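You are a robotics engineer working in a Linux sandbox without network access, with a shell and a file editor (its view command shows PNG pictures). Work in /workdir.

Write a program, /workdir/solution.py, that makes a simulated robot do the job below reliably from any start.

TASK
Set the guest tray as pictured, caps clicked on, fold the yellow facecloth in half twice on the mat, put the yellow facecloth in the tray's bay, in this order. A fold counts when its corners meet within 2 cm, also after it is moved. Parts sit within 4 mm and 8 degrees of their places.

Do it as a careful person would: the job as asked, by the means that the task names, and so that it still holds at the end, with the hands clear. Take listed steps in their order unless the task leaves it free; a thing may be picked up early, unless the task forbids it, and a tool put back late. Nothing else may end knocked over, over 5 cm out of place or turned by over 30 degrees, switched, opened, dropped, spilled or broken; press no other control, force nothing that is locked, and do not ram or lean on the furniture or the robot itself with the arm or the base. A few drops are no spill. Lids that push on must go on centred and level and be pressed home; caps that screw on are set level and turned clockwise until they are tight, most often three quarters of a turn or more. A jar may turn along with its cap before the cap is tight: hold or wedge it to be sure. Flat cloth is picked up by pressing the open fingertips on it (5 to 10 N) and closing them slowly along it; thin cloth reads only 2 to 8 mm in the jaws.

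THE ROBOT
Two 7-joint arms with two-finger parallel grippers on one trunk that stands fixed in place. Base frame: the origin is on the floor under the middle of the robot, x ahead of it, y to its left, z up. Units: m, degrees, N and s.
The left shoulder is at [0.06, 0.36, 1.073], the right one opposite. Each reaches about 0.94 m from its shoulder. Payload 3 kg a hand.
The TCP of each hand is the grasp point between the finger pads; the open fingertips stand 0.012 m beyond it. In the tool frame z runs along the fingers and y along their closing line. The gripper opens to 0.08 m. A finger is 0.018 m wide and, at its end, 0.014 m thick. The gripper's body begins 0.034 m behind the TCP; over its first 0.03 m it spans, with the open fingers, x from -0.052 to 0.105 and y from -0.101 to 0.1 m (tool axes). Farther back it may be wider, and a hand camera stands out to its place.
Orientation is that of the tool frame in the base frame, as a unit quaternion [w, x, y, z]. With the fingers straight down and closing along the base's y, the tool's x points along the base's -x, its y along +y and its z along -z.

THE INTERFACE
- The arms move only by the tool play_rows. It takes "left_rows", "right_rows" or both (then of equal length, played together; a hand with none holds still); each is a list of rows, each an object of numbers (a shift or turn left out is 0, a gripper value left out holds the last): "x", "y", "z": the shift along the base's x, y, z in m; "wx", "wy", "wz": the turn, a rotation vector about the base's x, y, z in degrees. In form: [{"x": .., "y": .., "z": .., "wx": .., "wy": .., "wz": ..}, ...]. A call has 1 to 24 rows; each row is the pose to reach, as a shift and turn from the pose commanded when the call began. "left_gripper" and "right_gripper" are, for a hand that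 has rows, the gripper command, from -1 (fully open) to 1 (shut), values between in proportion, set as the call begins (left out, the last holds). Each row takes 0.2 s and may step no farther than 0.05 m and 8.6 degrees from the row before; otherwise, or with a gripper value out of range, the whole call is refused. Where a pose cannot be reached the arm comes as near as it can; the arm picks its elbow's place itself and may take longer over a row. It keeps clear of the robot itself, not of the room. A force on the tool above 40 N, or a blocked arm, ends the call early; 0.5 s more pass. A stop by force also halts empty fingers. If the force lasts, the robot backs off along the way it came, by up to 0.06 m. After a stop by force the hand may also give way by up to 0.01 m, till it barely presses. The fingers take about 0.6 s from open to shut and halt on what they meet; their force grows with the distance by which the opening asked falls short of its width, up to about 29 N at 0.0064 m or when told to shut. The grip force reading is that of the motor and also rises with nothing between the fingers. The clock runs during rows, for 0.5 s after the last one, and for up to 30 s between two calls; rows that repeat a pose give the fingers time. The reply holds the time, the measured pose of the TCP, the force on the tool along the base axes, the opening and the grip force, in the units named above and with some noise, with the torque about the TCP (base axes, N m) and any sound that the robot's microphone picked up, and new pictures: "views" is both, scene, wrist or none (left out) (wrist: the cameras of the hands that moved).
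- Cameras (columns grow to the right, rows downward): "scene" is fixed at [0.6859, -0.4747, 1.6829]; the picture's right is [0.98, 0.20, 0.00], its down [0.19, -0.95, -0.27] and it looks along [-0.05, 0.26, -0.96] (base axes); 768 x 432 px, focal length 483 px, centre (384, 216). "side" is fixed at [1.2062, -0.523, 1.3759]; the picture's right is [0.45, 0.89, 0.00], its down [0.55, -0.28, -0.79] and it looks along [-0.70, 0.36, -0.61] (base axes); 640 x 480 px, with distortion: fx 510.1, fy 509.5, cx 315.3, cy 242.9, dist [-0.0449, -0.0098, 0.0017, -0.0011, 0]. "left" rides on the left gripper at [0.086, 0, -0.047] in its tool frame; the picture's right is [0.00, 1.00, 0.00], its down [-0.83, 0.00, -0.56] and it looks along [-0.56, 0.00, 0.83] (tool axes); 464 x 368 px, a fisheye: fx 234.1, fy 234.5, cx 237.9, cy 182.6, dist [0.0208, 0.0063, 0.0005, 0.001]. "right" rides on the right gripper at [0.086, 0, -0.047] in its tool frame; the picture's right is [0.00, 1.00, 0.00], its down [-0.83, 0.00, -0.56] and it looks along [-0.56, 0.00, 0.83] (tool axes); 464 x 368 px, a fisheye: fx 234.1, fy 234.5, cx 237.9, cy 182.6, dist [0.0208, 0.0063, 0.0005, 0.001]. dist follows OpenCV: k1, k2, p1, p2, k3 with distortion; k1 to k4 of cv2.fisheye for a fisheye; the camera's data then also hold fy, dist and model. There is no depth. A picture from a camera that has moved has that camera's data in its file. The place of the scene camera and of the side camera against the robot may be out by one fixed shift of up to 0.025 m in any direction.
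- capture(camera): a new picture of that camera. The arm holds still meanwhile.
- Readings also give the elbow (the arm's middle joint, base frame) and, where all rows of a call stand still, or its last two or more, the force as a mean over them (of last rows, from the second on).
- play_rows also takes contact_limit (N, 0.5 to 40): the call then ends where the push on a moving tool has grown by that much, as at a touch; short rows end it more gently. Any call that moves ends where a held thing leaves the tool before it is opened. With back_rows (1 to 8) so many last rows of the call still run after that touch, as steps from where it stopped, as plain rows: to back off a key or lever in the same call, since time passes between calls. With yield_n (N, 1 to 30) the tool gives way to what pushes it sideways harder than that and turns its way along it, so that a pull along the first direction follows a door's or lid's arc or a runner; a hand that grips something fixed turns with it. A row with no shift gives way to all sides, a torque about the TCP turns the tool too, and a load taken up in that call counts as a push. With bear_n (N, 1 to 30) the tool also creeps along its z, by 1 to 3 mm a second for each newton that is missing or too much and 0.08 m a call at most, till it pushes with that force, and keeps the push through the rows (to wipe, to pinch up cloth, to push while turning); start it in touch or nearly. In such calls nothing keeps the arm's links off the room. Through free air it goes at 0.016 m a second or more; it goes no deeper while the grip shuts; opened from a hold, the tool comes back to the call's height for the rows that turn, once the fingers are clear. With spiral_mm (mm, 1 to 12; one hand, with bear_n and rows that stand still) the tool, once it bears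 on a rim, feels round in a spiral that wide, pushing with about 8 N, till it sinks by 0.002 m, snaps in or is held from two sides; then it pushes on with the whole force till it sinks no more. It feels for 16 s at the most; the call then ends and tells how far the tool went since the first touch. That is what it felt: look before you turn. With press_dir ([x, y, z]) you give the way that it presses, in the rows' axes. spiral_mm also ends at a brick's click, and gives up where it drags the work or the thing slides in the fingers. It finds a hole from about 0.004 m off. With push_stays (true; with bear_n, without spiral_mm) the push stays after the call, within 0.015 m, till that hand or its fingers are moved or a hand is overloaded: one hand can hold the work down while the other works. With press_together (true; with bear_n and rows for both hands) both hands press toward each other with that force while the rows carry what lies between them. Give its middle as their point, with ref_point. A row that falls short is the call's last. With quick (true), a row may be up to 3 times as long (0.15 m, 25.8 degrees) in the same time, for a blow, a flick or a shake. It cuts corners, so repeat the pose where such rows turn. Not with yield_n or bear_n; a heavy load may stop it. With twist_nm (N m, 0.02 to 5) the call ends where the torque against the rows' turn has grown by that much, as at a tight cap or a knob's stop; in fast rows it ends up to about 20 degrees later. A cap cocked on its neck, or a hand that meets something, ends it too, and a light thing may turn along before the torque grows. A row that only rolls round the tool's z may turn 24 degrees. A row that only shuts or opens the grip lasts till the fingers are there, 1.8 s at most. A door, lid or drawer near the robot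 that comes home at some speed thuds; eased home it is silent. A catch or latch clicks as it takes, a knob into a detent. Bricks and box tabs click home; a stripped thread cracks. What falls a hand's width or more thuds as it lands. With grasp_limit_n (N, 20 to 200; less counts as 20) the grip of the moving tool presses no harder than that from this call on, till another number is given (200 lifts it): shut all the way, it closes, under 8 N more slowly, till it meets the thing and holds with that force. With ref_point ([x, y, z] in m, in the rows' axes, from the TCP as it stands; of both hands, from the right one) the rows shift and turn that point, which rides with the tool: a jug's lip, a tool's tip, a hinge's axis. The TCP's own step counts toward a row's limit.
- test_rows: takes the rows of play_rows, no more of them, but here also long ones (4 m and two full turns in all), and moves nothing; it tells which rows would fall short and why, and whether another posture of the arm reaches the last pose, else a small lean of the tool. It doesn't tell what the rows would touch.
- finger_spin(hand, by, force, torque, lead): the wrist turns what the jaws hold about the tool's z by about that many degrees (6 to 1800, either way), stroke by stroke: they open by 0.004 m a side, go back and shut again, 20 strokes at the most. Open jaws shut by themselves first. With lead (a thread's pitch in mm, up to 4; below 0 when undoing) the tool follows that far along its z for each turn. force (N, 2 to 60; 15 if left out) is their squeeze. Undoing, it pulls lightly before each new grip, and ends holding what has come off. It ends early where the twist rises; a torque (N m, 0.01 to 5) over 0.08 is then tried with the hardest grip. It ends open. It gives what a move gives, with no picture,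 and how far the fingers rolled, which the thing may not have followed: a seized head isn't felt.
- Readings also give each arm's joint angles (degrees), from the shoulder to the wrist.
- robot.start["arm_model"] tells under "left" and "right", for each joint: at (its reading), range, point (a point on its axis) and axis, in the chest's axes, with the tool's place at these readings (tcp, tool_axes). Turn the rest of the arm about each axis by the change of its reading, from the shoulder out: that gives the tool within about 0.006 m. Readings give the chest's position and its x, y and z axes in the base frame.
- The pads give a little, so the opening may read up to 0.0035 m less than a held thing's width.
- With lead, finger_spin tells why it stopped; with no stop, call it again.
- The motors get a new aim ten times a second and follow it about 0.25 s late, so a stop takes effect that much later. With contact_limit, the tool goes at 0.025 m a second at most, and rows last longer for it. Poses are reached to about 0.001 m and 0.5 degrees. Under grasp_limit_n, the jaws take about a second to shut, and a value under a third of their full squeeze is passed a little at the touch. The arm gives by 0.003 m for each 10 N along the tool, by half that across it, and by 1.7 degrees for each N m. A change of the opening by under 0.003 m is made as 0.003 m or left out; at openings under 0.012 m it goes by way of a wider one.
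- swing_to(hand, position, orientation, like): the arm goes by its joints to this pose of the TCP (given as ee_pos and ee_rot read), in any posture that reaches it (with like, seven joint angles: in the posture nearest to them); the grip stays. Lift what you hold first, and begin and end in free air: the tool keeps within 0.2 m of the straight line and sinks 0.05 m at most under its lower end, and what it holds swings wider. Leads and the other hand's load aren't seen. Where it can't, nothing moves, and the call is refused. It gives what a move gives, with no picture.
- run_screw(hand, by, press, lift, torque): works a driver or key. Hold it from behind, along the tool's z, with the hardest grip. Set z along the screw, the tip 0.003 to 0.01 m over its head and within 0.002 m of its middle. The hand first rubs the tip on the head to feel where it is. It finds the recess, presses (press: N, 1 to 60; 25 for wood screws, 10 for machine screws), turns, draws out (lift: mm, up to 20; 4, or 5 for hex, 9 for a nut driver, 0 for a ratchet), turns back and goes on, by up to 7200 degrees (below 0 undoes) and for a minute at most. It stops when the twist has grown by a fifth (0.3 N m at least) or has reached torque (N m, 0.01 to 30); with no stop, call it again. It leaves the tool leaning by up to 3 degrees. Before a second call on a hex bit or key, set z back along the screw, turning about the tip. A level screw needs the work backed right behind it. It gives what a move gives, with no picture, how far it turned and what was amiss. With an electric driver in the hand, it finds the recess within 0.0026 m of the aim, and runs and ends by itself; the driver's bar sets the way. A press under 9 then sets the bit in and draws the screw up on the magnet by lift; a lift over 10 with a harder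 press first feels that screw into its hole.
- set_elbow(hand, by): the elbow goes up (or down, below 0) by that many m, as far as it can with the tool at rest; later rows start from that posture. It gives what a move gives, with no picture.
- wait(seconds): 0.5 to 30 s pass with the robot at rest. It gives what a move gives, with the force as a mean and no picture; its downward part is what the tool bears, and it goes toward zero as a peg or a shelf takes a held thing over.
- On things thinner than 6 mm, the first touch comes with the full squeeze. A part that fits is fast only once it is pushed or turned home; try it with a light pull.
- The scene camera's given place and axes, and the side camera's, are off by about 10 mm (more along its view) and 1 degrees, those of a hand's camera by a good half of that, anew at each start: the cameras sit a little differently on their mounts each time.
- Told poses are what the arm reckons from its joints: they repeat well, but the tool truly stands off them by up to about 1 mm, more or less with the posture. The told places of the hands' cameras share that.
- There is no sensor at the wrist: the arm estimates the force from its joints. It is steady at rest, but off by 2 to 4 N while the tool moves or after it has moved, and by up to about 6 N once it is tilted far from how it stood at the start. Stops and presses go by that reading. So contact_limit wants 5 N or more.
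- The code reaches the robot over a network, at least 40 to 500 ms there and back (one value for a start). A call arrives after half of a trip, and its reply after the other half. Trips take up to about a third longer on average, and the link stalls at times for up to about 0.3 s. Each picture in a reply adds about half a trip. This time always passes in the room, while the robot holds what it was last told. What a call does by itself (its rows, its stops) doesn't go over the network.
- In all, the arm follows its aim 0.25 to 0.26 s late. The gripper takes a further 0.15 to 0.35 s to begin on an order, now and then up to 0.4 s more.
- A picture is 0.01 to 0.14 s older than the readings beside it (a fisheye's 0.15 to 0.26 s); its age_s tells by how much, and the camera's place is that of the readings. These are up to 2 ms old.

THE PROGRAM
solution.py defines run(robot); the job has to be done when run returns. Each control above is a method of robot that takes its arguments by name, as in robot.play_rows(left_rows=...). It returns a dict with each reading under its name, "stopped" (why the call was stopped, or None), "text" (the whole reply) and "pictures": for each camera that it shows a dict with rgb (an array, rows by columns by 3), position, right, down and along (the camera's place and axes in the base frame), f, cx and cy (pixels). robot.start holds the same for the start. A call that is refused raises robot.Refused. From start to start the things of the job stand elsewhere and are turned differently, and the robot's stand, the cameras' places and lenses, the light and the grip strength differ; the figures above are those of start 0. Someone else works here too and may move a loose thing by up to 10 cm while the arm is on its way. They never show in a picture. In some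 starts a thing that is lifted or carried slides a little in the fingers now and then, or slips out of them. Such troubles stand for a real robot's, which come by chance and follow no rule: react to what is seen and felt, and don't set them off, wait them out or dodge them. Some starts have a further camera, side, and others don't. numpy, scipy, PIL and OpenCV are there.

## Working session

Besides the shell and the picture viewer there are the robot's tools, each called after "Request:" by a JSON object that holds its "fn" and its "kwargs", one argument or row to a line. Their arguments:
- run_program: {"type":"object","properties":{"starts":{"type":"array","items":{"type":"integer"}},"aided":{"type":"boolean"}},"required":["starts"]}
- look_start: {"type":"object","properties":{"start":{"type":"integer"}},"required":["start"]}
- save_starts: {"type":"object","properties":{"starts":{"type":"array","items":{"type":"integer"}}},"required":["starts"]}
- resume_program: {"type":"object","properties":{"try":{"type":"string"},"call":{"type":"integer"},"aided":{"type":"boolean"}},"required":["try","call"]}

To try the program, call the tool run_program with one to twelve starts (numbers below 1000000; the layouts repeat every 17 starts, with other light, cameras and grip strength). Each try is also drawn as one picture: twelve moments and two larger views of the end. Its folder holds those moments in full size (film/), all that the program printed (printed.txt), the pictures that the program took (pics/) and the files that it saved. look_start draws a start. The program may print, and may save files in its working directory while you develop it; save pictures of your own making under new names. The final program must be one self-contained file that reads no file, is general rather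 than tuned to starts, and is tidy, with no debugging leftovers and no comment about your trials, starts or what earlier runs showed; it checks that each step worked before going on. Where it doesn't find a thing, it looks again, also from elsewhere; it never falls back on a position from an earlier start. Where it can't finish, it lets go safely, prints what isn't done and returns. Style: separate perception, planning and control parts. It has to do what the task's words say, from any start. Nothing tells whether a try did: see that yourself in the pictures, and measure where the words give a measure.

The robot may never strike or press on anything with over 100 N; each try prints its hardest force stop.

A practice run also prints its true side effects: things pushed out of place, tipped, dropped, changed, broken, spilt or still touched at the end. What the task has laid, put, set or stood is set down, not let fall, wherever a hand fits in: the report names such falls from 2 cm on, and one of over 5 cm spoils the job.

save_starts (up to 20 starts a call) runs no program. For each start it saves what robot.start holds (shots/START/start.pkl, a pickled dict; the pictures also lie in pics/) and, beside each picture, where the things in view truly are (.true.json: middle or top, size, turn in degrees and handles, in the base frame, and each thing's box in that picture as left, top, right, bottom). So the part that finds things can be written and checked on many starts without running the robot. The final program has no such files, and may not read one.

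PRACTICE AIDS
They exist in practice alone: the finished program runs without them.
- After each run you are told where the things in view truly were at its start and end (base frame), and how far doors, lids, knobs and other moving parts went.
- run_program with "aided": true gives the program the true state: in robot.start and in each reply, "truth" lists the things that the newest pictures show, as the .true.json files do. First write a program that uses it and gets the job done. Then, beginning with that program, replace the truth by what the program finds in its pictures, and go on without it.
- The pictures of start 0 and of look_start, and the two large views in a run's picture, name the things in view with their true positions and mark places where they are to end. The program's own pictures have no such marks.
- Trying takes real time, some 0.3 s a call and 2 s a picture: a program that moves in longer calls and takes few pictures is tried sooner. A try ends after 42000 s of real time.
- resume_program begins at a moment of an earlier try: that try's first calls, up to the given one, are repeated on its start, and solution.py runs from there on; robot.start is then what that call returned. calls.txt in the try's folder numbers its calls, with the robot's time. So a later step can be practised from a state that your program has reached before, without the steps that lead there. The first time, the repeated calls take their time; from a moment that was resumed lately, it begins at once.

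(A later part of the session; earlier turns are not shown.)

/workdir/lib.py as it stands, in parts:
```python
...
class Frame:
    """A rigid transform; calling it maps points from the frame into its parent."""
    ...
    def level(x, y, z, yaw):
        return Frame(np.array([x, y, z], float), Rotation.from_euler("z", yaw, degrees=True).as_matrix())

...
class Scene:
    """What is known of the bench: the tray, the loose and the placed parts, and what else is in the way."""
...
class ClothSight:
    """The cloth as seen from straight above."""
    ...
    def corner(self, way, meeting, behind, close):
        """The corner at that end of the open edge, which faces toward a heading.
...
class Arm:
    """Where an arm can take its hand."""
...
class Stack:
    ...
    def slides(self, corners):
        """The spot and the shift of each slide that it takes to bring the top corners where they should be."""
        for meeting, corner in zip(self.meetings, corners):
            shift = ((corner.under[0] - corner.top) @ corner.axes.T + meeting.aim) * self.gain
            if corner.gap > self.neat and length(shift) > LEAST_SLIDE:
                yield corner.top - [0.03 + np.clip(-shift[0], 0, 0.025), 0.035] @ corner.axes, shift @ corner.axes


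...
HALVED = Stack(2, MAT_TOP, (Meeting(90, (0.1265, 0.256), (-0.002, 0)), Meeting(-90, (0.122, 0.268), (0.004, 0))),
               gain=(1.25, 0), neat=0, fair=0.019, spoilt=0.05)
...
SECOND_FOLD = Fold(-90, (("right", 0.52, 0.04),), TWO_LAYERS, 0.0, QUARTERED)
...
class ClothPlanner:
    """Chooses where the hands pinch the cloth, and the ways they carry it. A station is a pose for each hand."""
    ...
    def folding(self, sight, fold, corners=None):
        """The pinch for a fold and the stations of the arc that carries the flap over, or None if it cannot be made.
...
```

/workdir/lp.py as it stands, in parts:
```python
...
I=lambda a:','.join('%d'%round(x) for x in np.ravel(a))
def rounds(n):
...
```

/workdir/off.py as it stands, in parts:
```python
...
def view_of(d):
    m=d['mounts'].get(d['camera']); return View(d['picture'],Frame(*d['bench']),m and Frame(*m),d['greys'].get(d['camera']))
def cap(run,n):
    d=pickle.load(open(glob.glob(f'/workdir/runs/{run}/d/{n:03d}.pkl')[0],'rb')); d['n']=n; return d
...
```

```bash
cd /workdir && cat > smoke7.py <<'E'
from off import *
from lp import *
import lib
sc=Scene(); sc.tray=Frame.level(.27,.08,0,0)
arms={'right':Arm(np.array([-.355,-.246,.333])),'left':Arm(np.array([-.355,.474,.333]),'left')}
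P=ClothPlanner(sc,arms,None)
n=0
for R in rounds(42)[::6]:
    F=[d for d in R['ev'] if d['k']=='F1' and d['ok']]
    if not F: continue
    d=F[-1]; st=HALVED; z=(st.ground+2*st.surface)/3
    b,s=[ClothSight(view_of(cap(R['run'],p)),z) for p in d['pics'][:2]]
    cs=[s.corner(d['way'],m,b,view_of(cap(R['run'],p))) for m,p in zip(st.meetings,d['pics'][2:])]
    piles=[c.stacked for c in cs[::-1]]
    plan=P.folding(s,SECOND_FOLD,[p.mean(0) for p in piles])
    print(R['run'],I(d['C'][:,:2]),'|',I(np.array(piles)*1000),'|',plan and (I(plan[0]['right']*[1000,1000,1000,1,1,1]),I(plan[1][-1]['right']*[1000,1000,1000,1,1,1])),[ (I(a*1000),I(b*1000)) for a,b in st.slides(cs)])
E
./py smoke7.py
```

```text
042_start52 -109,-157,-104,-164,-110,92,-107,100 | -104,100,-109,92,-107,-156,-102,-165 | ('-46,83,27,180,0,9', '-44,-120,44,180,0,-18') []
042_start54 -119,-152,-110,-160,-118,87,-120,104 | -116,103,-118,86,-118,-151,-111,-163 | ('-56,86,27,181,0,9', '-54,-116,44,181,0,-18') []
042_start56 -131,-154,-129,-155,-108,91,-118,101 | -114,101,-111,94,-129,-157,-124,-155 | ('-52,83,27,180,0,9', '-63,-119,44,180,0,-18') [('-81,59', '-8,0')]
042_start58 -110,-156,-108,-160,-109,88,-107,103 | -104,101,-108,86,-106,-153,-108,-164 | ('-43,84,27,180,0,9', '-44,-119,44,180,0,-18') []
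042_start59 -128,-153,-124,-161,-104,92,-100,103 | -101,105,-99,92,-123,-148,-120,-162 | ('-39,85,27,177,0,9', '-56,-120,44,177,0,-18') [('-71,55', '-8,0')]
042_start60 -102,-152,-92,-157,-110,92,-112,104 | -107,103,-108,94,-103,-151,-91,-160 | ('-48,87,27,181,0,9', '-40,-113,44,181,0,-18') [('-62,-125', '-13,0')]
042_start61 -131,-149,-125,-161,-113,93,-109,106 | -112,106,-112,93,-131,-147,-130,-160 | ('-52,87,27,178,0,9', '-67,-118,44,178,0,-18') []
042_start63 -105,-157,-100,-159,-106,93,-103,102 | -99,101,-105,93,-105,-154,-95,-160 | ('-40,86,27,1,0,-9', '-38,-116,44,1,0,18') [('-67,-123', '-10,0')]
042_start64 -114,-148,-110,-160,-105,95,-102,106 | -107,104,-100,95,-110,-150,-106,-161 | ('-42,88,27,180,0,9', '-45,-116,44,180,0,-18') [('-70,60', '-13,0')]
```

Request:
{"fn": "run_program", "kwargs": {
  "starts": [68,69,70,71,72,73,74,76,77,79,80,83],
  "aided": true
}}

```text
start 68: the program ran to its end; ended at 2337 s after 1033 calls; force stops 3, the hardest at 71 N; side effects: none; picture: runs/043_start68/film.png
truly, at the start (base frame, m): soap dish middle [0.908, -0.235, 0.749], turned -1.0 degrees; soap rest middle [0.868, -0.304, 0.746], turned 9.0 degrees; guest soap middle [0.785, -0.288, 0.749], turned 75.0 degrees; cotton pot middle [0.824, -0.214, 0.763], turned -2.0 degrees; pot lid middle [0.716, -0.33, 0.749], turned -91.0 degrees; shampoo bottle middle [0.661, -0.209, 0.78], turned 4.0 degrees; lotion bottle middle [0.709, -0.258, 0.78], turned 7.0 degrees; shower gel bottle middle [0.71, -0.208, 0.78], turned 11.0 degrees; bath oil bottle middle [0.597, -0.219, 0.78], turned -13.0 degrees; bottle cap middle [0.565, -0.337, 0.748], turned 169.0 degrees; bottle cap middle [0.66, -0.311, 0.748], turned 43.0 degrees; bottle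 cap middle [0.614, -0.274, 0.748], turned -103.0 degrees; bottle cap middle [0.665, -0.265, 0.748], turned 0.0 degrees; yellow facecloth middle [0.431, -0.164, 0.771], its own corners [[0.386, -0.255, 0.753], [0.436, -0.189, 0.746], [0.484, -0.079, 0.812], [0.371, -0.232, 0.766]], 22% lying open; mat top [0.415, -0.164, 0.743], turned 0.0 degrees; tray's bay top [0.685, -0.084, 0.748], turned 0.0 degrees
truly, at the end (base frame, m): soap dish middle [0.816, -0.123, 0.757], turned 0.0 degrees; soap rest middle [0.817, -0.123, 0.758], turned -180.0 degrees; guest soap middle [0.816, -0.123, 0.773], turned -179.0 degrees; cotton pot middle [0.9, -0.123, 0.771], turned 58.0 degrees; pot lid middle [0.899, -0.123, 0.796], turned -46.0 degrees; shampoo bottle middle [0.791, -0.033, 0.788], turned 79.0 degrees; lotion bottle middle [0.833, -0.033, 0.788], turned -53.0 degrees; shower gel bottle middle [0.873, -0.033, 0.788], turned -48.0 degrees; bath oil bottle middle [0.914, -0.033, 0.788], turned -73.0 degrees; bottle cap middle [0.791, -0.033, 0.825], turned 154.0 degrees; bottle cap middle [0.833, -0.033, 0.825], turned -46.0 degrees; bottle cap middle [0.873, -0.033, 0.825], turned -133.0 degrees; bottle cap middle [0.914, -0.033, 0.825], turned -29.0 degrees; yellow facecloth middle [0.694, -0.085, 0.761], its own corners [[0.619, -0.032, 0.761], [0.632, -0.035, 0.771], [0.63, -0.035, 0.752], [0.624, -0.041, 0.757]], 27% lying open; mat top [0.415, -0.164, 0.743], turned 0.0 degrees; tray's bay top [0.683, -0.085, 0.748], turned 0.0 degrees
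The tray is set and the folded facecloth lies in its bay.

start 69: the program ran to its end; ended at 2187 s after 1043 calls; force stops 0; side effects: none; picture: runs/043_start69/film.png
truly, at the start (base frame, m): soap dish middle [0.916, -0.172, 0.749], turned -9.0 degrees; soap rest middle [0.934, -0.256, 0.746], turned -64.0 degrees; guest soap middle [0.855, -0.261, 0.749], turned 109.0 degrees; cotton pot middle [0.837, -0.192, 0.763], turned 2.0 degrees; pot lid middle [0.76, -0.238, 0.749], turned 2.0 degrees; shampoo bottle middle [0.662, -0.165, 0.78], turned 179.0 degrees; lotion bottle middle [0.717, -0.167, 0.78], turned 4.0 degrees; shower gel bottle middle [0.766, -0.16, 0.78], turned -1.0 degrees; bath oil bottle middle [0.61, -0.183, 0.78], turned -10.0 degrees; bottle cap middle [0.611, -0.236, 0.748], turned -6.0 degrees; bottle cap middle [0.612, -0.289, 0.748], turned 44.0 degrees; bottle cap middle [0.661, -0.263, 0.748], turned 104.0 degrees; bottle cap middle [0.676, -0.216, 0.748], turned -1.0 degrees; yellow facecloth middle [0.384, -0.094, 0.77], its own corners [[0.31, -0.173, 0.752], [0.38, -0.127, 0.746], [0.474, -0.008, 0.764], [0.31, -0.131, 0.767]], 23% lying open; mat top [0.415, -0.114, 0.743], turned 0.0 degrees; tray's bay top [0.685, -0.034, 0.748], turned 0.0 degrees
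truly, at the end (base frame, m): soap dish middle [0.815, -0.072, 0.757], turned 0.0 degrees; soap rest middle [0.814, -0.072, 0.758], turned 0.0 degrees; guest soap middle [0.815, -0.072, 0.773], turned 180.0 degrees; cotton pot middle [0.899, -0.071, 0.771], turned 17.0 degrees; pot lid middle [0.899, -0.07, 0.796], turned 34.0 degrees; shampoo bottle middle [0.791, 0.019, 0.788], turned -134.0 degrees; lotion bottle middle [0.832, 0.018, 0.788], turned -41.0 degrees; shower gel bottle middle [0.845, -0.031, 0.763], turned -88.0 degrees; bath oil bottle middle [0.913, 0.019, 0.788], turned 6.0 degrees; bottle cap middle [0.791, 0.019, 0.825], turned -61.0 degrees; bottle cap middle [0.832, 0.018, 0.825], turned 29.0 degrees; bottle cap middle [0.721, -0.283, 0.748], turned 103.0 degrees; bottle cap middle [0.913, 0.019, 0.825], turned 15.0 degrees; yellow facecloth middle [0.428, -0.135, 0.746], its own corners [[0.557, -0.007, 0.746], [0.301, -0.011, 0.748], [0.298, -0.263, 0.749], [0.551, -0.262, 0.746]], 100% lying open; mat top [0.415, -0.114, 0.743], turned 0.0 degrees; tray's bay top [0.682, -0.033, 0.748], turned 0.0 degrees
Stopped: the cloth would not lie flat.
Not done: put the cream bottle in its place; put the cream cap in its place; fold the facecloth and put it in the bay.

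start 70: the program ran to its end; ended at 2102 s after 993 calls; force stops 0; side effects: none; picture: runs/043_start70/film.png
truly, at the start (base frame, m): soap dish middle [0.933, -0.212, 0.749], turned 1.0 degrees; soap rest middle [0.923, -0.331, 0.746], turned 133.0 degrees; guest soap middle [0.846, -0.291, 0.749], turned 87.0 degrees; cotton pot middle [0.83, -0.217, 0.763], turned -48.0 degrees; pot lid middle [0.756, -0.333, 0.749], turned 65.0 degrees; shampoo bottle middle [0.698, -0.212, 0.78], turned -1.0 degrees; lotion bottle middle [0.731, -0.265, 0.78], turned 115.0 degrees; shower gel bottle middle [0.746, -0.214, 0.78], turned -3.0 degrees; bath oil bottle middle [0.61, -0.211, 0.78], turned 8.0 degrees; bottle cap middle [0.602, -0.348, 0.748], turned 26.0 degrees; bottle cap middle [0.696, -0.342, 0.748], turned -13.0 degrees; bottle cap middle [0.63, -0.276, 0.748], turned 36.0 degrees; bottle cap middle [0.682, -0.286, 0.748], turned 125.0 degrees; yellow facecloth middle [0.457, -0.126, 0.766], its own corners [[0.394, -0.201, 0.753], [0.457, -0.144, 0.746], [0.599, -0.134, 0.766], [0.376, -0.173, 0.761]], 31% lying open; mat top [0.415, -0.164, 0.743], turned 0.0 degrees; tray's bay top [0.685, -0.084, 0.748], turned 0.0 degrees
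truly, at the end (base frame, m): soap dish middle [0.815, -0.124, 0.757], turned 1.0 degrees; soap rest middle [0.815, -0.125, 0.758], turned -179.0 degrees; guest soap middle [0.814, -0.126, 0.773], turned -180.0 degrees; cotton pot middle [0.899, -0.125, 0.771], turned -17.0 degrees; pot lid middle [0.899, -0.125, 0.796], turned 110.0 degrees; shampoo bottle middle [0.791, -0.035, 0.788], turned 89.0 degrees; lotion bottle middle [0.832, -0.034, 0.788], turned 55.0 degrees; shower gel bottle middle [0.873, -0.034, 0.788], turned -62.0 degrees; bath oil bottle middle [0.913, -0.034, 0.788], turned -55.0 degrees; bottle cap middle [0.791, -0.035, 0.825], turned 30.0 degrees; bottle cap middle [0.832, -0.034, 0.825], turned -28.0 degrees; bottle cap middle [0.873, -0.034, 0.825], turned 41.0 degrees; bottle cap middle [0.913, -0.034, 0.825], turned 108.0 degrees; yellow facecloth middle [0.693, -0.081, 0.761], its own corners [[0.634, -0.03, 0.751], [0.637, -0.022, 0.77], [0.622, -0.026, 0.763], [0.628, -0.023, 0.757]], 27% lying open; mat top [0.415, -0.164, 0.743], turned 0.0 degrees; tray's bay top [0.682, -0.085, 0.748], turned 0.0 degrees
The tray is set and the folded facecloth lies in its bay.

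start 71: the program ran to its end; ended at 2523 s after 1233 calls; force stops 0; side effects: none; picture: runs/043_start71/film.png
truly, at the start (base frame, m): soap dish middle [0.785, -0.522, 0.749], turned -44.0 degrees; soap rest middle [0.737, -0.594, 0.746], turned -69.0 degrees; guest soap middle [0.668, -0.521, 0.749], turned -111.0 degrees; cotton pot middle [0.701, -0.444, 0.763], turned -42.0 degrees; pot lid middle [0.615, -0.469, 0.749], turned -46.0 degrees; shampoo bottle middle [0.57, -0.332, 0.78], turned -26.0 degrees; lotion bottle middle [0.578, -0.514, 0.78], turned 15.0 degrees; shower gel bottle middle [0.625, -0.381, 0.78], turned 12.0 degrees; bath oil bottle middle [0.543, -0.278, 0.78], turned 112.0 degrees; bottle cap middle [0.546, -0.464, 0.748], turned 38.0 degrees; bottle cap middle [0.556, -0.409, 0.748], turned 10.0 degrees; bottle cap middle [0.523, -0.371, 0.748], turned 15.0 degrees; bottle cap middle [0.453, -0.363, 0.748], turned -175.0 degrees; yellow facecloth middle [0.491, -0.085, 0.767], its own corners [[0.397, -0.123, 0.752], [0.478, -0.105, 0.746], [0.609, -0.163, 0.757], [0.404, -0.081, 0.766]], 29% lying open; mat top [0.46, -0.126, 0.743], turned -45.0 degrees; tray's bay top [0.708, -0.26, 0.748], turned -45.0 degrees
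truly, at the end (base frame, m): soap dish middle [0.774, -0.379, 0.757], turned -44.0 degrees; soap rest middle [0.774, -0.38, 0.758], turned -44.0 degrees; guest soap middle [0.773, -0.381, 0.773], turned -45.0 degrees; cotton pot middle [0.833, -0.438, 0.771], turned -27.0 degrees; pot lid middle [0.833, -0.438, 0.796], turned -17.0 degrees; shampoo bottle middle [0.82, -0.298, 0.788], turned -159.0 degrees; lotion bottle middle [0.848, -0.327, 0.788], turned 122.0 degrees; shower gel bottle middle [0.878, -0.355, 0.788], turned 102.0 degrees; bath oil bottle middle [0.907, -0.384, 0.788], turned -173.0 degrees; bottle cap middle [0.82, -0.298, 0.825], turned 115.0 degrees; bottle cap middle [0.848, -0.327, 0.825], turned 117.0 degrees; bottle cap middle [0.878, -0.355, 0.825], turned 75.0 degrees; bottle cap middle [0.907, -0.384, 0.825], turned -116.0 degrees; yellow facecloth middle [0.709, -0.265, 0.761], its own corners [[0.688, -0.178, 0.761], [0.702, -0.188, 0.77], [0.702, -0.179, 0.754], [0.693, -0.183, 0.756]], 27% lying open; mat top [0.46, -0.126, 0.743], turned -45.0 degrees; tray's bay top [0.706, -0.258, 0.748], turned -44.0 degrees
The tray is set and the folded facecloth lies in its bay.

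start 72: the program ran to its end; ended at 2782 s after 1203 calls; force stops 0; side effects: none; picture: runs/043_start72/film.png
truly, at the start (base frame, m): soap dish middle [0.915, -0.174, 0.749], turned 0.0 degrees; soap rest middle [0.908, -0.259, 0.746], turned 119.0 degrees; guest soap middle [0.837, -0.248, 0.749], turned 80.0 degrees; cotton pot middle [0.768, -0.168, 0.763], turned 1.0 degrees; pot lid middle [0.737, -0.237, 0.749], turned 9.0 degrees; shampoo bottle middle [0.645, -0.156, 0.78], turned 2.0 degrees; lotion bottle middle [0.572, -0.298, 0.78], turned 113.0 degrees; shower gel bottle middle [0.604, -0.216, 0.78], turned -120.0 degrees; bath oil bottle middle [0.582, -0.156, 0.78], turned -2.0 degrees; bottle cap middle [0.698, -0.166, 0.748], turned 46.0 degrees; bottle cap middle [0.668, -0.249, 0.748], turned -61.0 degrees; bottle cap middle [0.757, -0.306, 0.748], turned 89.0 degrees; bottle cap middle [0.713, -0.296, 0.748], turned 23.0 degrees; yellow facecloth middle [0.404, -0.079, 0.766], its own corners [[0.369, -0.172, 0.752], [0.412, -0.103, 0.746], [0.541, -0.04, 0.76], [0.342, -0.142, 0.765]], 29% lying open; mat top [0.415, -0.114, 0.743], turned 0.0 degrees; tray's bay top [0.685, -0.034, 0.748], turned 0.0 degrees
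truly, at the end (base frame, m): soap dish middle [0.816, -0.074, 0.757], turned 0.0 degrees; soap rest middle [0.817, -0.074, 0.758], turned -180.0 degrees; guest soap middle [0.815, -0.073, 0.773], turned 0.0 degrees; cotton pot middle [0.898, -0.073, 0.771], turned 31.0 degrees; pot lid middle [0.898, -0.073, 0.796], turned 40.0 degrees; shampoo bottle middle [0.791, 0.016, 0.788], turned 47.0 degrees; lotion bottle middle [0.832, 0.016, 0.788], turned 69.0 degrees; shower gel bottle middle [0.873, 0.017, 0.788], turned 180.0 degrees; bath oil bottle middle [0.913, 0.017, 0.788], turned -62.0 degrees; bottle cap middle [0.791, 0.016, 0.825], turned 31.0 degrees; bottle cap middle [0.832, 0.016, 0.825], turned -75.0 degrees; bottle cap middle [0.873, 0.017, 0.825], turned -16.0 degrees; bottle cap middle [0.913, 0.017, 0.825], turned 9.0 degrees; yellow facecloth middle [0.357, -0.145, 0.75], its own corners [[0.311, -0.28, 0.755], [0.305, -0.269, 0.755], [0.306, -0.012, 0.747], [0.284, -0.029, 0.767]], 53% lying open; mat top [0.415, -0.114, 0.743], turned 0.0 degrees; tray's bay top [0.682, -0.035, 0.748], turned 0.0 degrees
The tray is set and the folded facecloth lies in its bay.

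start 73: the program ran to its end; ended at 2389 s after 1193 calls; force stops 5, the hardest at 62 N; side effects: none; picture: runs/043_start73/film.png
truly, at the start (base frame, m): soap dish middle [0.928, -0.237, 0.749], turned -3.0 degrees; soap rest middle [0.92, -0.325, 0.746], turned 112.0 degrees; guest soap middle [0.816, -0.331, 0.749], turned -179.0 degrees; cotton pot middle [0.828, -0.22, 0.763], turned 13.0 degrees; pot lid middle [0.749, -0.285, 0.749], turned -1.0 degrees; shampoo bottle middle [0.607, -0.262, 0.78], turned 10.0 degrees; lotion bottle middle [0.689, -0.276, 0.78], turned -13.0 degrees; shower gel bottle middle [0.701, -0.213, 0.78], turned -26.0 degrees; bath oil bottle middle [0.61, -0.33, 0.78], turned -73.0 degrees; bottle cap middle [0.736, -0.353, 0.748], turned -131.0 degrees; bottle cap middle [0.667, -0.353, 0.748], turned 30.0 degrees; bottle cap middle [0.626, -0.204, 0.748], turned 24.0 degrees; bottle cap middle [0.816, -0.281, 0.748], turned -102.0 degrees; yellow facecloth middle [0.401, -0.178, 0.767], its own corners [[0.374, -0.273, 0.752], [0.408, -0.199, 0.746], [0.527, -0.147, 0.783], [0.346, -0.246, 0.758]], 28% lying open; mat top [0.415, -0.164, 0.743], turned 0.0 degrees; tray's bay top [0.685, -0.084, 0.748], turned 0.0 degrees
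truly, at the end (base frame, m): soap dish middle [0.818, -0.124, 0.757], turned 0.0 degrees; soap rest middle [0.819, -0.125, 0.758], turned -180.0 degrees; guest soap middle [0.819, -0.124, 0.773], turned -179.0 degrees; cotton pot middle [0.901, -0.123, 0.771], turned 44.0 degrees; pot lid middle [0.901, -0.122, 0.796], turned 45.0 degrees; shampoo bottle middle [0.792, -0.033, 0.788], turned 40.0 degrees; lotion bottle middle [0.833, -0.034, 0.788], turned -72.0 degrees; shower gel bottle middle [0.874, -0.033, 0.788], turned 11.0 degrees; bath oil bottle middle [0.915, -0.033, 0.788], turned -135.0 degrees; bottle cap middle [0.792, -0.033, 0.825], turned 139.0 degrees; bottle cap middle [0.833, -0.034, 0.825], turned 16.0 degrees; bottle cap middle [0.874, -0.033, 0.825], turned -36.0 degrees; bottle cap middle [0.915, -0.033, 0.825], turned -133.0 degrees; yellow facecloth middle [0.691, -0.082, 0.761], its own corners [[0.614, -0.037, 0.761], [0.619, -0.038, 0.756], [0.624, -0.033, 0.751], [0.628, -0.031, 0.77]], 26% lying open; mat top [0.415, -0.164, 0.743], turned 0.0 degrees; tray's bay top [0.684, -0.085, 0.748], turned 1.0 degrees
The tray is set and the folded facecloth lies in its bay.

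start 74: the program ran to its end; ended at 2236 s after 1028 calls; force stops 1, the hardest at 67 N; side effects: none; picture: runs/043_start74/film.png
truly, at the start (base frame, m): soap dish middle [0.778, -0.537, 0.749], turned -50.0 degrees; soap rest middle [0.718, -0.574, 0.746], turned -50.0 degrees; guest soap middle [0.639, -0.544, 0.749], turned -153.0 degrees; cotton pot middle [0.639, -0.455, 0.763], turned -47.0 degrees; pot lid middle [0.578, -0.482, 0.749], turned -44.0 degrees; shampoo bottle middle [0.569, -0.298, 0.78], turned -44.0 degrees; lotion bottle middle [0.495, -0.389, 0.78], turned 110.0 degrees; shower gel bottle middle [0.717, -0.462, 0.78], turned 113.0 degrees; bath oil bottle middle [0.61, -0.344, 0.78], turned -127.0 degrees; bottle cap middle [0.412, -0.349, 0.748], turned -36.0 degrees; bottle cap middle [0.555, -0.433, 0.748], turned 37.0 degrees; bottle cap middle [0.544, -0.349, 0.748], turned -26.0 degrees; bottle cap middle [0.673, -0.413, 0.748], turned 31.0 degrees; yellow facecloth middle [0.51, -0.127, 0.768], its own corners [[0.41, -0.138, 0.753], [0.494, -0.141, 0.746], [0.622, -0.227, 0.767], [0.418, -0.108, 0.77]], 30% lying open; mat top [0.46, -0.127, 0.743], turned -45.0 degrees; tray's bay top [0.707, -0.261, 0.748], turned -45.0 degrees
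truly, at the end (base frame, m): soap dish middle [0.772, -0.381, 0.757], turned -45.0 degrees; soap rest middle [0.771, -0.38, 0.758], turned -45.0 degrees; guest soap middle [0.772, -0.381, 0.773], turned 135.0 degrees; cotton pot middle [0.832, -0.439, 0.771], turned -31.0 degrees; pot lid middle [0.832, -0.439, 0.796], turned -16.0 degrees; shampoo bottle middle [0.82, -0.299, 0.788], turned -43.0 degrees; lotion bottle middle [0.848, -0.328, 0.788], turned -159.0 degrees; shower gel bottle middle [0.878, -0.357, 0.788], turned -143.0 degrees; bath oil bottle middle [0.907, -0.386, 0.788], turned -38.0 degrees; bottle cap middle [0.82, -0.299, 0.825], turned 28.0 degrees; bottle cap middle [0.848, -0.328, 0.825], turned 172.0 degrees; bottle cap middle [0.878, -0.357, 0.825], turned 33.0 degrees; bottle cap middle [0.907, -0.386, 0.825], turned 120.0 degrees; yellow facecloth middle [0.715, -0.262, 0.763], its own corners [[0.726, -0.186, 0.751], [0.715, -0.18, 0.754], [0.707, -0.172, 0.757], [0.712, -0.182, 0.766]], 26% lying open; mat top [0.46, -0.127, 0.743], turned -45.0 degrees; tray's bay top [0.706, -0.258, 0.748], turned -45.0 degrees
The tray is set and the folded facecloth lies in its bay.

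start 76: the program ran to its end; ended at 1891 s after 932 calls; force stops 3, the hardest at 65 N; side effects: none; picture: runs/043_start76/film.png
truly, at the start (base frame, m): soap dish middle [0.907, -0.134, 0.749], turned -1.0 degrees; soap rest middle [0.908, -0.224, 0.746], turned -84.0 degrees; guest soap middle [0.831, -0.225, 0.749], turned 119.0 degrees; cotton pot middle [0.804, -0.12, 0.763], turned 24.0 degrees; pot lid middle [0.732, -0.173, 0.749], turned 171.0 degrees; shampoo bottle middle [0.645, -0.113, 0.78], turned 8.0 degrees; lotion bottle middle [0.742, -0.108, 0.78], turned 13.0 degrees; shower gel bottle middle [0.741, -0.242, 0.78], turned -7.0 degrees; bath oil bottle middle [0.595, -0.103, 0.78], turned 1.0 degrees; bottle cap middle [0.583, -0.243, 0.748], turned 132.0 degrees; bottle cap middle [0.668, -0.178, 0.748], turned -15.0 degrees; bottle cap middle [0.584, -0.17, 0.748], turned 151.0 degrees; bottle cap middle [0.67, -0.232, 0.748], turned -81.0 degrees; yellow facecloth middle [0.386, -0.041, 0.765], its own corners [[0.3, -0.092, 0.752], [0.378, -0.061, 0.746], [0.521, -0.095, 0.764], [0.295, -0.06, 0.759]], 31% lying open; mat top [0.415, -0.064, 0.743], turned 0.0 degrees; tray's bay top [0.685, 0.016, 0.748], turned 0.0 degrees
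truly, at the end (base frame, m): soap dish middle [0.816, -0.023, 0.757], turned 0.0 degrees; soap rest middle [0.815, -0.024, 0.758], turned 0.0 degrees; guest soap middle [0.816, -0.024, 0.773], turned -179.0 degrees; cotton pot middle [0.899, -0.022, 0.771], turned 54.0 degrees; pot lid middle [0.899, -0.022, 0.796], turned -158.0 degrees; shampoo bottle middle [0.792, 0.067, 0.788], turned 70.0 degrees; lotion bottle middle [0.833, 0.066, 0.788], turned 148.0 degrees; shower gel bottle middle [0.874, 0.067, 0.788], turned 113.0 degrees; bath oil bottle middle [0.914, 0.067, 0.788], turned -78.0 degrees; bottle cap middle [0.792, 0.067, 0.825], turned -136.0 degrees; bottle cap middle [0.833, 0.066, 0.825], turned -28.0 degrees; bottle cap middle [0.874, 0.067, 0.825], turned 121.0 degrees; bottle cap middle [0.914, 0.067, 0.825], turned -112.0 degrees; yellow facecloth middle [0.692, 0.018, 0.761], its own corners [[0.626, 0.077, 0.751], [0.626, 0.069, 0.757], [0.62, 0.069, 0.762], [0.635, 0.071, 0.768]], 26% lying open; mat top [0.415, -0.064, 0.743], turned 0.0 degrees; tray's bay top [0.683, 0.016, 0.748], turned 0.0 degrees
The tray is set and the folded facecloth lies in its bay.

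start 77: the program ran to its end; ended at 2457 s after 1207 calls; force stops 0; side effects: none; picture: runs/043_start77/film.png
truly, at the start (base frame, m): soap dish middle [0.819, -0.462, 0.749], turned -41.0 degrees; soap rest middle [0.785, -0.536, 0.746], turned -25.0 degrees; guest soap middle [0.726, -0.433, 0.749], turned 52.0 degrees; cotton pot middle [0.785, -0.378, 0.763], turned -48.0 degrees; pot lid middle [0.67, -0.383, 0.749], turned -51.0 degrees; shampoo bottle middle [0.653, -0.245, 0.78], turned -59.0 degrees; lotion bottle middle [0.612, -0.344, 0.78], turned -114.0 degrees; shower gel bottle middle [0.699, -0.278, 0.78], turned -42.0 degrees; bath oil bottle middle [0.658, -0.312, 0.78], turned -54.0 degrees; bottle cap middle [0.58, -0.289, 0.748], turned -26.0 degrees; bottle cap middle [0.523, -0.321, 0.748], turned -112.0 degrees; bottle cap middle [0.562, -0.364, 0.748], turned -154.0 degrees; bottle cap middle [0.683, -0.472, 0.748], turned 129.0 degrees; yellow facecloth middle [0.478, -0.055, 0.765], its own corners [[0.387, -0.092, 0.755], [0.467, -0.075, 0.746], [0.606, -0.125, 0.758], [0.385, -0.063, 0.759]], 32% lying open; mat top [0.531, -0.056, 0.743], turned -45.0 degrees; tray's bay top [0.778, -0.19, 0.748], turned -45.0 degrees
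truly, at the end (base frame, m): soap dish middle [0.842, -0.31, 0.757], turned -45.0 degrees; soap rest middle [0.841, -0.31, 0.758], turned -45.0 degrees; guest soap middle [0.842, -0.309, 0.773], turned 135.0 degrees; cotton pot middle [0.902, -0.368, 0.771], turned -50.0 degrees; pot lid middle [0.902, -0.367, 0.796], turned -38.0 degrees; shampoo bottle middle [0.89, -0.228, 0.788], turned -88.0 degrees; lotion bottle middle [0.918, -0.257, 0.788], turned -24.0 degrees; shower gel bottle middle [0.948, -0.287, 0.788], turned 49.0 degrees; bath oil bottle middle [0.976, -0.314, 0.788], turned 54.0 degrees; bottle cap middle [0.89, -0.228, 0.825], turned 6.0 degrees; bottle cap middle [0.918, -0.257, 0.825], turned -91.0 degrees; bottle cap middle [0.948, -0.287, 0.825], turned -90.0 degrees; bottle cap middle [0.976, -0.314, 0.825], turned -153.0 degrees; yellow facecloth middle [0.786, -0.194, 0.762], its own corners [[0.769, -0.109, 0.753], [0.775, -0.118, 0.771], [0.758, -0.116, 0.762], [0.768, -0.11, 0.762]], 25% lying open; mat top [0.531, -0.056, 0.743], turned -45.0 degrees; tray's bay top [0.777, -0.188, 0.748], turned -45.0 degrees
The tray is set and the folded facecloth lies in its bay.

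start 79: the program ran to its end; ended at 2399 s after 1106 calls; force stops 1, the hardest at 52 N; side effects: none; picture: runs/043_start79/film.png
truly, at the start (base frame, m): soap dish middle [0.851, -0.455, 0.749], turned -37.0 degrees; soap rest middle [0.797, -0.507, 0.746], turned -47.0 degrees; guest soap middle [0.683, -0.457, 0.749], turned 61.0 degrees; cotton pot middle [0.756, -0.42, 0.763], turned -57.0 degrees; pot lid middle [0.637, -0.379, 0.749], turned -46.0 degrees; shampoo bottle middle [0.665, -0.256, 0.78], turned -45.0 degrees; lotion bottle middle [0.798, -0.611, 0.78], turned 15.0 degrees; shower gel bottle middle [0.569, -0.34, 0.78], turned -176.0 degrees; bath oil bottle middle [0.629, -0.209, 0.78], turned -49.0 degrees; bottle cap middle [0.716, -0.359, 0.748], turned -64.0 degrees; bottle cap middle [0.603, -0.293, 0.748], turned -65.0 degrees; bottle cap middle [0.513, -0.286, 0.748], turned 51.0 degrees; bottle cap middle [0.7, -0.286, 0.748], turned 129.0 degrees; yellow facecloth middle [0.555, -0.036, 0.767], its own corners [[0.457, -0.011, 0.753], [0.535, -0.047, 0.746], [0.598, -0.161, 0.779], [0.483, 0.016, 0.757]], 27% lying open; mat top [0.531, -0.056, 0.743], turned -45.0 degrees; tray's bay top [0.778, -0.19, 0.748], turned -45.0 degrees
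truly, at the end (base frame, m): soap dish middle [0.842, -0.31, 0.757], turned -45.0 degrees; soap rest middle [0.842, -0.31, 0.758], turned -45.0 degrees; guest soap middle [0.841, -0.309, 0.773], turned 135.0 degrees; cotton pot middle [0.9, -0.368, 0.771], turned -58.0 degrees; pot lid middle [0.9, -0.367, 0.796], turned -31.0 degrees; shampoo bottle middle [0.889, -0.228, 0.788], turned -45.0 degrees; lotion bottle middle [0.917, -0.257, 0.788], turned 121.0 degrees; shower gel bottle middle [0.946, -0.286, 0.788], turned -87.0 degrees; bath oil bottle middle [0.975, -0.315, 0.788], turned 33.0 degrees; bottle cap middle [0.889, -0.228, 0.825], turned -20.0 degrees; bottle cap middle [0.917, -0.257, 0.825], turned -2.0 degrees; bottle cap middle [0.946, -0.286, 0.825], turned 93.0 degrees; bottle cap middle [0.975, -0.315, 0.825], turned -175.0 degrees; yellow facecloth middle [0.484, -0.028, 0.75], its own corners [[0.357, -0.077, 0.753], [0.35, -0.087, 0.757], [0.519, 0.102, 0.763], [0.538, 0.105, 0.752]], 52% lying open; mat top [0.531, -0.056, 0.743], turned -45.0 degrees; tray's bay top [0.776, -0.187, 0.748], turned -45.0 degrees
The tray is set and the folded facecloth lies in its bay.

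start 80: the program ran to its end; ended at 2538 s after 1157 calls; force stops 1, the hardest at 45 N; side effects: none; picture: runs/043_start80/film.png
truly, at the start (base frame, m): soap dish middle [0.848, -0.473, 0.749], turned -42.0 degrees; soap rest middle [0.792, -0.531, 0.746], turned 59.0 degrees; guest soap middle [0.708, -0.455, 0.749], turned 44.0 degrees; cotton pot middle [0.795, -0.394, 0.763], turned -36.0 degrees; pot lid middle [0.654, -0.411, 0.749], turned -40.0 degrees; shampoo bottle middle [0.679, -0.277, 0.78], turned -71.0 degrees; lotion bottle middle [0.605, -0.356, 0.78], turned -52.0 degrees; shower gel bottle middle [0.738, -0.36, 0.78], turned -112.0 degrees; bath oil bottle middle [0.643, -0.227, 0.78], turned -51.0 degrees; bottle cap middle [0.73, -0.502, 0.748], turned 173.0 degrees; bottle cap middle [0.508, -0.288, 0.748], turned -154.0 degrees; bottle cap middle [0.604, -0.283, 0.748], turned -38.0 degrees; bottle cap middle [0.542, -0.322, 0.748], turned 73.0 degrees; yellow facecloth middle [0.553, -0.014, 0.765], its own corners [[0.454, -0.014, 0.753], [0.535, -0.028, 0.746], [0.646, -0.125, 0.749], [0.464, 0.011, 0.766]], 31% lying open; mat top [0.531, -0.056, 0.743], turned -45.0 degrees; tray's bay top [0.778, -0.19, 0.748], turned -45.0 degrees
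truly, at the end (base frame, m): soap dish middle [0.843, -0.309, 0.757], turned -45.0 degrees; soap rest middle [0.844, -0.31, 0.758], turned 135.0 degrees; guest soap middle [0.842, -0.31, 0.773], turned 135.0 degrees; cotton pot middle [0.903, -0.367, 0.771], turned -34.0 degrees; pot lid middle [0.903, -0.367, 0.796], turned -23.0 degrees; shampoo bottle middle [0.89, -0.228, 0.788], turned -70.0 degrees; lotion bottle middle [0.919, -0.256, 0.788], turned 61.0 degrees; shower gel bottle middle [0.948, -0.285, 0.788], turned 13.0 degrees; bath oil bottle middle [0.977, -0.313, 0.788], turned 25.0 degrees; bottle cap middle [0.89, -0.228, 0.825], turned -175.0 degrees; bottle cap middle [0.919, -0.256, 0.825], turned -139.0 degrees; bottle cap middle [0.948, -0.285, 0.825], turned 4.0 degrees; bottle cap middle [0.977, -0.313, 0.825], turned 133.0 degrees; yellow facecloth middle [0.784, -0.193, 0.761], its own corners [[0.769, -0.107, 0.756], [0.782, -0.11, 0.751], [0.779, -0.113, 0.774], [0.763, -0.107, 0.76]], 27% lying open; mat top [0.531, -0.056, 0.743], turned -45.0 degrees; tray's bay top [0.776, -0.187, 0.748], turned -45.0 degrees
The tray is set and the folded facecloth lies in its bay.

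start 83: the program ran to its end; ended at 2421 s after 1166 calls; force stops 2, the hardest at 65 N; side effects: none; picture: runs/043_start83/film.png
truly, at the start (base frame, m): soap dish middle [0.937, -0.234, 0.749], turned 6.0 degrees; soap rest middle [0.907, -0.311, 0.746], turned -4.0 degrees; guest soap middle [0.824, -0.327, 0.749], turned 63.0 degrees; cotton pot middle [0.824, -0.213, 0.763], turned -9.0 degrees; pot lid middle [0.752, -0.321, 0.749], turned 153.0 degrees; shampoo bottle middle [0.542, -0.351, 0.78], turned -165.0 degrees; lotion bottle middle [0.708, -0.247, 0.78], turned 25.0 degrees; shower gel bottle middle [0.761, -0.247, 0.78], turned 3.0 degrees; bath oil bottle middle [0.594, -0.205, 0.78], turned -2.0 degrees; bottle cap middle [0.596, -0.331, 0.748], turned -6.0 degrees; bottle cap middle [0.646, -0.333, 0.748], turned -37.0 degrees; bottle cap middle [0.607, -0.285, 0.748], turned -3.0 degrees; bottle cap middle [0.653, -0.273, 0.748], turned -102.0 degrees; yellow facecloth middle [0.428, -0.187, 0.766], its own corners [[0.373, -0.27, 0.756], [0.431, -0.212, 0.746], [0.574, -0.168, 0.754], [0.359, -0.246, 0.769]], 30% lying open; mat top [0.415, -0.164, 0.743], turned 0.0 degrees; tray's bay top [0.685, -0.084, 0.748], turned 0.0 degrees
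truly, at the end (base frame, m): soap dish middle [0.818, -0.126, 0.757], turned 0.0 degrees; soap rest middle [0.818, -0.126, 0.758], turned 0.0 degrees; guest soap middle [0.816, -0.126, 0.773], turned 180.0 degrees; cotton pot middle [0.9, -0.125, 0.771], turned 19.0 degrees; pot lid middle [0.9, -0.125, 0.796], turned -163.0 degrees; shampoo bottle middle [0.792, -0.035, 0.788], turned -121.0 degrees; lotion bottle middle [0.833, -0.035, 0.788], turned -18.0 degrees; shower gel bottle middle [0.874, -0.035, 0.788], turned -57.0 degrees; bath oil bottle middle [0.914, -0.034, 0.788], turned -62.0 degrees; bottle cap middle [0.792, -0.035, 0.825], turned -23.0 degrees; bottle cap middle [0.833, -0.035, 0.825], turned -76.0 degrees; bottle cap middle [0.874, -0.035, 0.825], turned -33.0 degrees; bottle cap middle [0.914, -0.034, 0.825], turned -134.0 degrees; yellow facecloth middle [0.682, -0.083, 0.762], its own corners [[0.611, -0.033, 0.764], [0.618, -0.037, 0.758], [0.615, -0.031, 0.751], [0.619, -0.031, 0.773]], 26% lying open; mat top [0.415, -0.164, 0.743], turned 0.0 degrees; tray's bay top [0.683, -0.085, 0.748], turned 0.0 degrees
The tray is set and the folded facecloth lies in its bay.
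```

```bash
cd /workdir && python lp.py 43 v e
```

```text
68 L8 |1 -5,6,3,9=9(13) |2 6,10,-3/2,-4,-2=13(14) |3 3,7,-9/4,-1,-3=16(18) 7,15,1/5,6,5=16(18) 7,16,3/11,12,11=20(18) R 
68 L4 |1 3,4,14,10=17(10) |2 4,10,1/-9,-10,1=14(12) |3 0,8,-2/-6,-5,-2=10(12) A -58,80,-67,69
68 L5 |1 -10,5,9,10=13(18) -4,5,9,10=13(15) |2 5,10,0/1,0,6=12(11) |3 5,10,-4/6,5,7=14(15) A -63,80,-74,68
68 L11 |1 -2,9,16,10=19(11) |2 10,13,2/2,-8,4=16(16) |3 6,11,-2/6,-3,0=13(14) A -60,82,-75,68
69 L25   flat but no fold True flat but no fold True
70 L10 |1 2,4,9,9=13(8) |2 2,36,21/1,2,1=36(35) R 
70 L4 |1 -3,7,12,13=18(14) |2 7,12,-1/2,7,11=14(18) |3 1,9,-5/2,8,6=14(14) A -55,82,-71,66
70 L8 |1 -10,8,17,19=25(24) -8,7,12,18=22(23) 3,6,12,17=21(20) R 
70 L3 |1 -2,4,12,10=16(16) 3,3,12,10=16(15) 9,2,12,10=16(14) |2 1,5,-7/-14,-14,-8=15(15) |3 6,12,-3/-7,-4,-8=16(16) A -56,81,-69,67
71 L7 |1 -7,7,18,15=23(18) -7,7,13,15=20(17) |2 6,12,0/5,-1,10=16(17) 4,5,-14/2,-8,-4=19(21) 10,11,-6/4,-5,-2=18(16) |3 1,6,-13/4,-6,-8=19(22) 10,19,1/6,-2,-5=19(18) R 
71 L6 |1 -12,8,8,14=16(22) -9,8,8,14=16(20) -2,6,8,14=16(18) |2 5,10,-4/-2,3,4=14(15) |3 6,11,-9/1,7,1=22(21) 9,16,-2/1,7,2=18(19) R 
71 L8 |1 -8,11,12,15=19(20) -5,11,12,15=19(17) |2 7,16,1/4,6,13=17(18) 6,14,-2/2,4,8=17(16) 3,8,-18/1,1,-1=26(28) R 
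71 L4 |1 -7,6,2,14=14(15) -2,7,2,14=14(12) |2 6,11,4/4,-5,-2=12(13) |3 3,8,-9/7,2,-3=18(20) 4,12,-5/8,6,2=18(20) 4,11,-6/9,9,6=17(18) R 
72 L4 |1 -4,3,-3,8=9(12) |2 3,15,1/0,10,2=18(21) R 
72 L7 |1 -8,11,20,15=25(20) R 
72 L3 |1 -7,12,2,12=14(20) -7,12,12,14=18(19) -8,12,21,15=26(16) |2 12,11,3/8,-3,19=23(24) 10,8,-4/5,-6,7=18(17) |3 9,9,-6/5,-8,-1=17(20) 9,9,-6/5,-9,-12=23(16) A -56,81,-60,70
72 L4 |1 -1,9,-9,12=15(16) -1,9,5,14=15(15) |2 9,14,3/-1,6,1=15(13) |3 0,7,-12/0,4,-4=21(22) 5,12,-4/9,15,11=19(20) R 
72 L4 |1 -7,14,11,14=18(19) R 
72 L3 |1 -2,11,11,13=17(17) |2 11,16,4/2,0,9=16(19) 9,13,-2/1,-3,3=16(17) |3 -23,-19,-36/6,0,-4=36(40) R 
72 L5 |1 -6,12,0,14=14(19) -6,12,7,15=17(18) -6,11,22,17=28(19) R 
73 L4 |1 -6,7,15,11=19(12) -6,7,8,9=12(12) -9,7,8,9=12(18) |2 7,11,-2/6,3,6=13(13) |3 7,12,-3/11,10,10=16(16) A -61,82,-76,72
73 L6 |1 -3,7,11,15=19(17) |2 8,12,-1/3,-1,7=15(14) |3 -15,-11,-28/7,2,-3=28(35) R 
73 L5 |1 12,11,21,13=25(15) 12,11,18,13=22(13) |2 12,71,85/-15,12,8=85(86) R 
73 L5 |1 -5,5,0,10=10(12) |2 5,10,-1/5,2,2=11(13) |3 4,8,-7/6,2,-3=16(18) 4,8,-7/10,6,2=16(17) R 
73 L6 |1 -4,9,22,16=27(26) -4,7,11,16=19(18) |2 8,14,5/2,3,5=14(16) 8,15,2/2,2,5=15(16) |3 5,10,-4/5,4,-2=15(15) A -65,82,-80,71
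74 L3 |1 -9,12,12,16=20(25) -6,11,12,16=20(24) R 
74 L3 |1 -6,9,10,16=18(19) -5,9,10,16=18(19) R 
74 L3 |1 -2,6,11,13=17(20) R 
74 L6 |1 -6,10,23,11=26(18) -2,9,16,9=19(15) |2 10,35,30/1,1,16=35(37) R 
74 L4 |1 -14,14,6,13=20(27) -5,11,21,16=26(17) |2 11,22,10/5,-2,18=24(26) 4,9,-4/-4,-15,4=22(23) R 
74 L6 |1 -5,9,16,16=22(17) -3,10,16,16=22(17) |2 9,14,3/2,1,16=18(18) 6,8,-6/-2,-7,4=18(17) |3 12,23,13/3,3,7=24(12) A -59,79,-67,66
76 L4 |1 -9,6,13,14=19(18) 1,5,9,13=16(15) |2 6,10,-5/-4,4,5=15(15) |3 7,11,-4/1,8,-1=17(18) 6,8,-9/1,9,2=18(17) R 
76 L5 |1 -4,5,16,12=20(10) |2 6,12,1/4,-1,8=14(14) |3 2,7,-5/6,2,1=12(13) A -61,83,-77,70
76 L5 |1 -5,10,21,14=25(15) |2 11,15,3/2,3,20=21(20) 4,6,-6/-8,-10,6=20(21) R 
76 L5 |1 -8,11,6,14=15(19) -8,11,19,16=25(21) R 
76 L2 |1 -5,6,10,13=16(15) |2 6,11,-3/3,5,6=14(15) |3 0,6,-9/8,8,6=15(15) A -59,72,-76,70
77 L3 |1 -4,9,16,18=24(22) -4,9,10,17=20(17) |2 9,14,6/1,5,7=14(16) 9,9,-3/1,2,0=12(15) |3 -3,-3,-20/3,-1,-8=22(24) 1,7,-6/4,4,-2=15(18) 2,9,-3/6,8,4=12(15) A -71,64,-77,62
77 L5 |1 -1,7,6,11=13(18) -1,7,11,13=17(17) |2 10,25,16/0,1,11=25(30) -1,14,0/-4,-4,4=17(18) R 
77 L6 |1 -7,11,15,16=22(23) -7,11,8,16=18(19) |2 11,14,1/5,13,11=19(21) 5,8,-6/1,7,6=14(13) |3 -1,3,-11/2,7,-4=18(18) 1,10,-1/4,17,9=20(21) R 
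77 L5 |1 -4,9,12,9=15(21) R 
77 L4 |1 -8,11,12,16=20(23) R 
77 L2 |1 -1,8,8,14=16(20) R 
77 L3 |1 -6,8,7,11=13(13) |2 7,15,3/1,16,13=22(18) 7,13,-3/0,13,10=18(14) |3 0,3,-11/1,13,2=17(13) R -61,88,-80,74
79 L7 |1 -4,8,11,16=19(21) R 
79 L2 |1 1,15,16,15=22(23) 1,15,13,16=21(19) R 
79 L2 |1 -8,13,13,14=19(18) |2 13,19,9/7,3,16=19(22) 11,14,-2/6,4,11=18(18) |3 9,15,-1/9,6,1=17(18) 8,10,-6/9,6,2=17(17) R 
79 L8 |1 -7,10,11,13=17(18) -3,10,11,13=17(16) |2 8,16,3/2,3,7=16(16) 7,13,-1/1,0,3=14(15) |3 -1,4,-14/0,-1,-6=18(20) -1,6,-5/1,1,1=11(14) A -59,80,-76,62
79 L9 |1 -5,11,11,16=19(21) -2,12,11,16=19(22) R 
80 L5 |1 -3,11,14,14=19(14) |2 9,13,6/5,1,12=14(15) |3 4,11,-5/8,6,6=16(16) A -61,87,-70,72
80 L6 |1 -6,6,14,11=18(16) -2,6,14,11=18(18) |2 4,12,-1/3,1,10=16(15) |3 1,8,-11/5,6,2=19(19) R 
80 L6 |1 -8,6,1,12=12(15) -3,6,14,13=19(11) |2 4,10,-3/2,-1,11=18(18) 4,9,-3/1,-4,4=14(18) |3 1,6,-6/1,-4,-1=12(19) 2,8,-6/1,-6,-8=14(19) 2,11,-3/1,-8,-11=14(19) R 
80 L8 |1 -8,14,13,18=22(19) -8,14,20,18=27(27) R 
80 L2 |1 -11,6,2,13=13(21) -2,5,7,14=16(12) |2 4,8,-8/0,4,4=16(16) |3 6,11,-7/5,9,1=19(23) 11,16,0/7,11,4=19(22) R 
83 L5 |1 -3,12,13,11=17(17) |2 12,19,10/3,1,10=19(17) 12,14,2/3,-1,6=14(14) |3 8,14,1/9,5,4=15(16) 8,9,-7/10,7,6=16(17) R 
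83 L4 |1 -4,9,9,10=13(14) |2 8,27,10/5,5,14=27(28) 4,18,1/3,0,5=18(19) R 
83 L4 |1 1,6,7,6=9(11) |2 7,11,-4/-3,-1,4=16(11) |3 -6,-2,-17/3,6,4=17(20) 0,4,-7/4,7,4=11(11) A -72,59,-70,64
83 L5 |1 -14,8,11,14=18(23) -1,6,11,14=18(14) |2 7,12,3/-2,0,5=12(9) |3 5,7,-9/2,10,9=16(15) A -64,76,-66,71
83 L4 |1 2,8,25,5=25(19) 1,7,19,5=20(8) |2 7,30,10/-2,-4,12=30(24) 4,21,3/-5,-17,-2=27(22) R 
83 L4 |1 -4,8,18,11=21(14) -4,8,13,10=16(14) |2 8,11,2/3,1,8=11(9) |3 -5,-1,-14/6,4,5=15(18) -3,4,-4/6,2,0=8(12) A -70,68,-72,70
```

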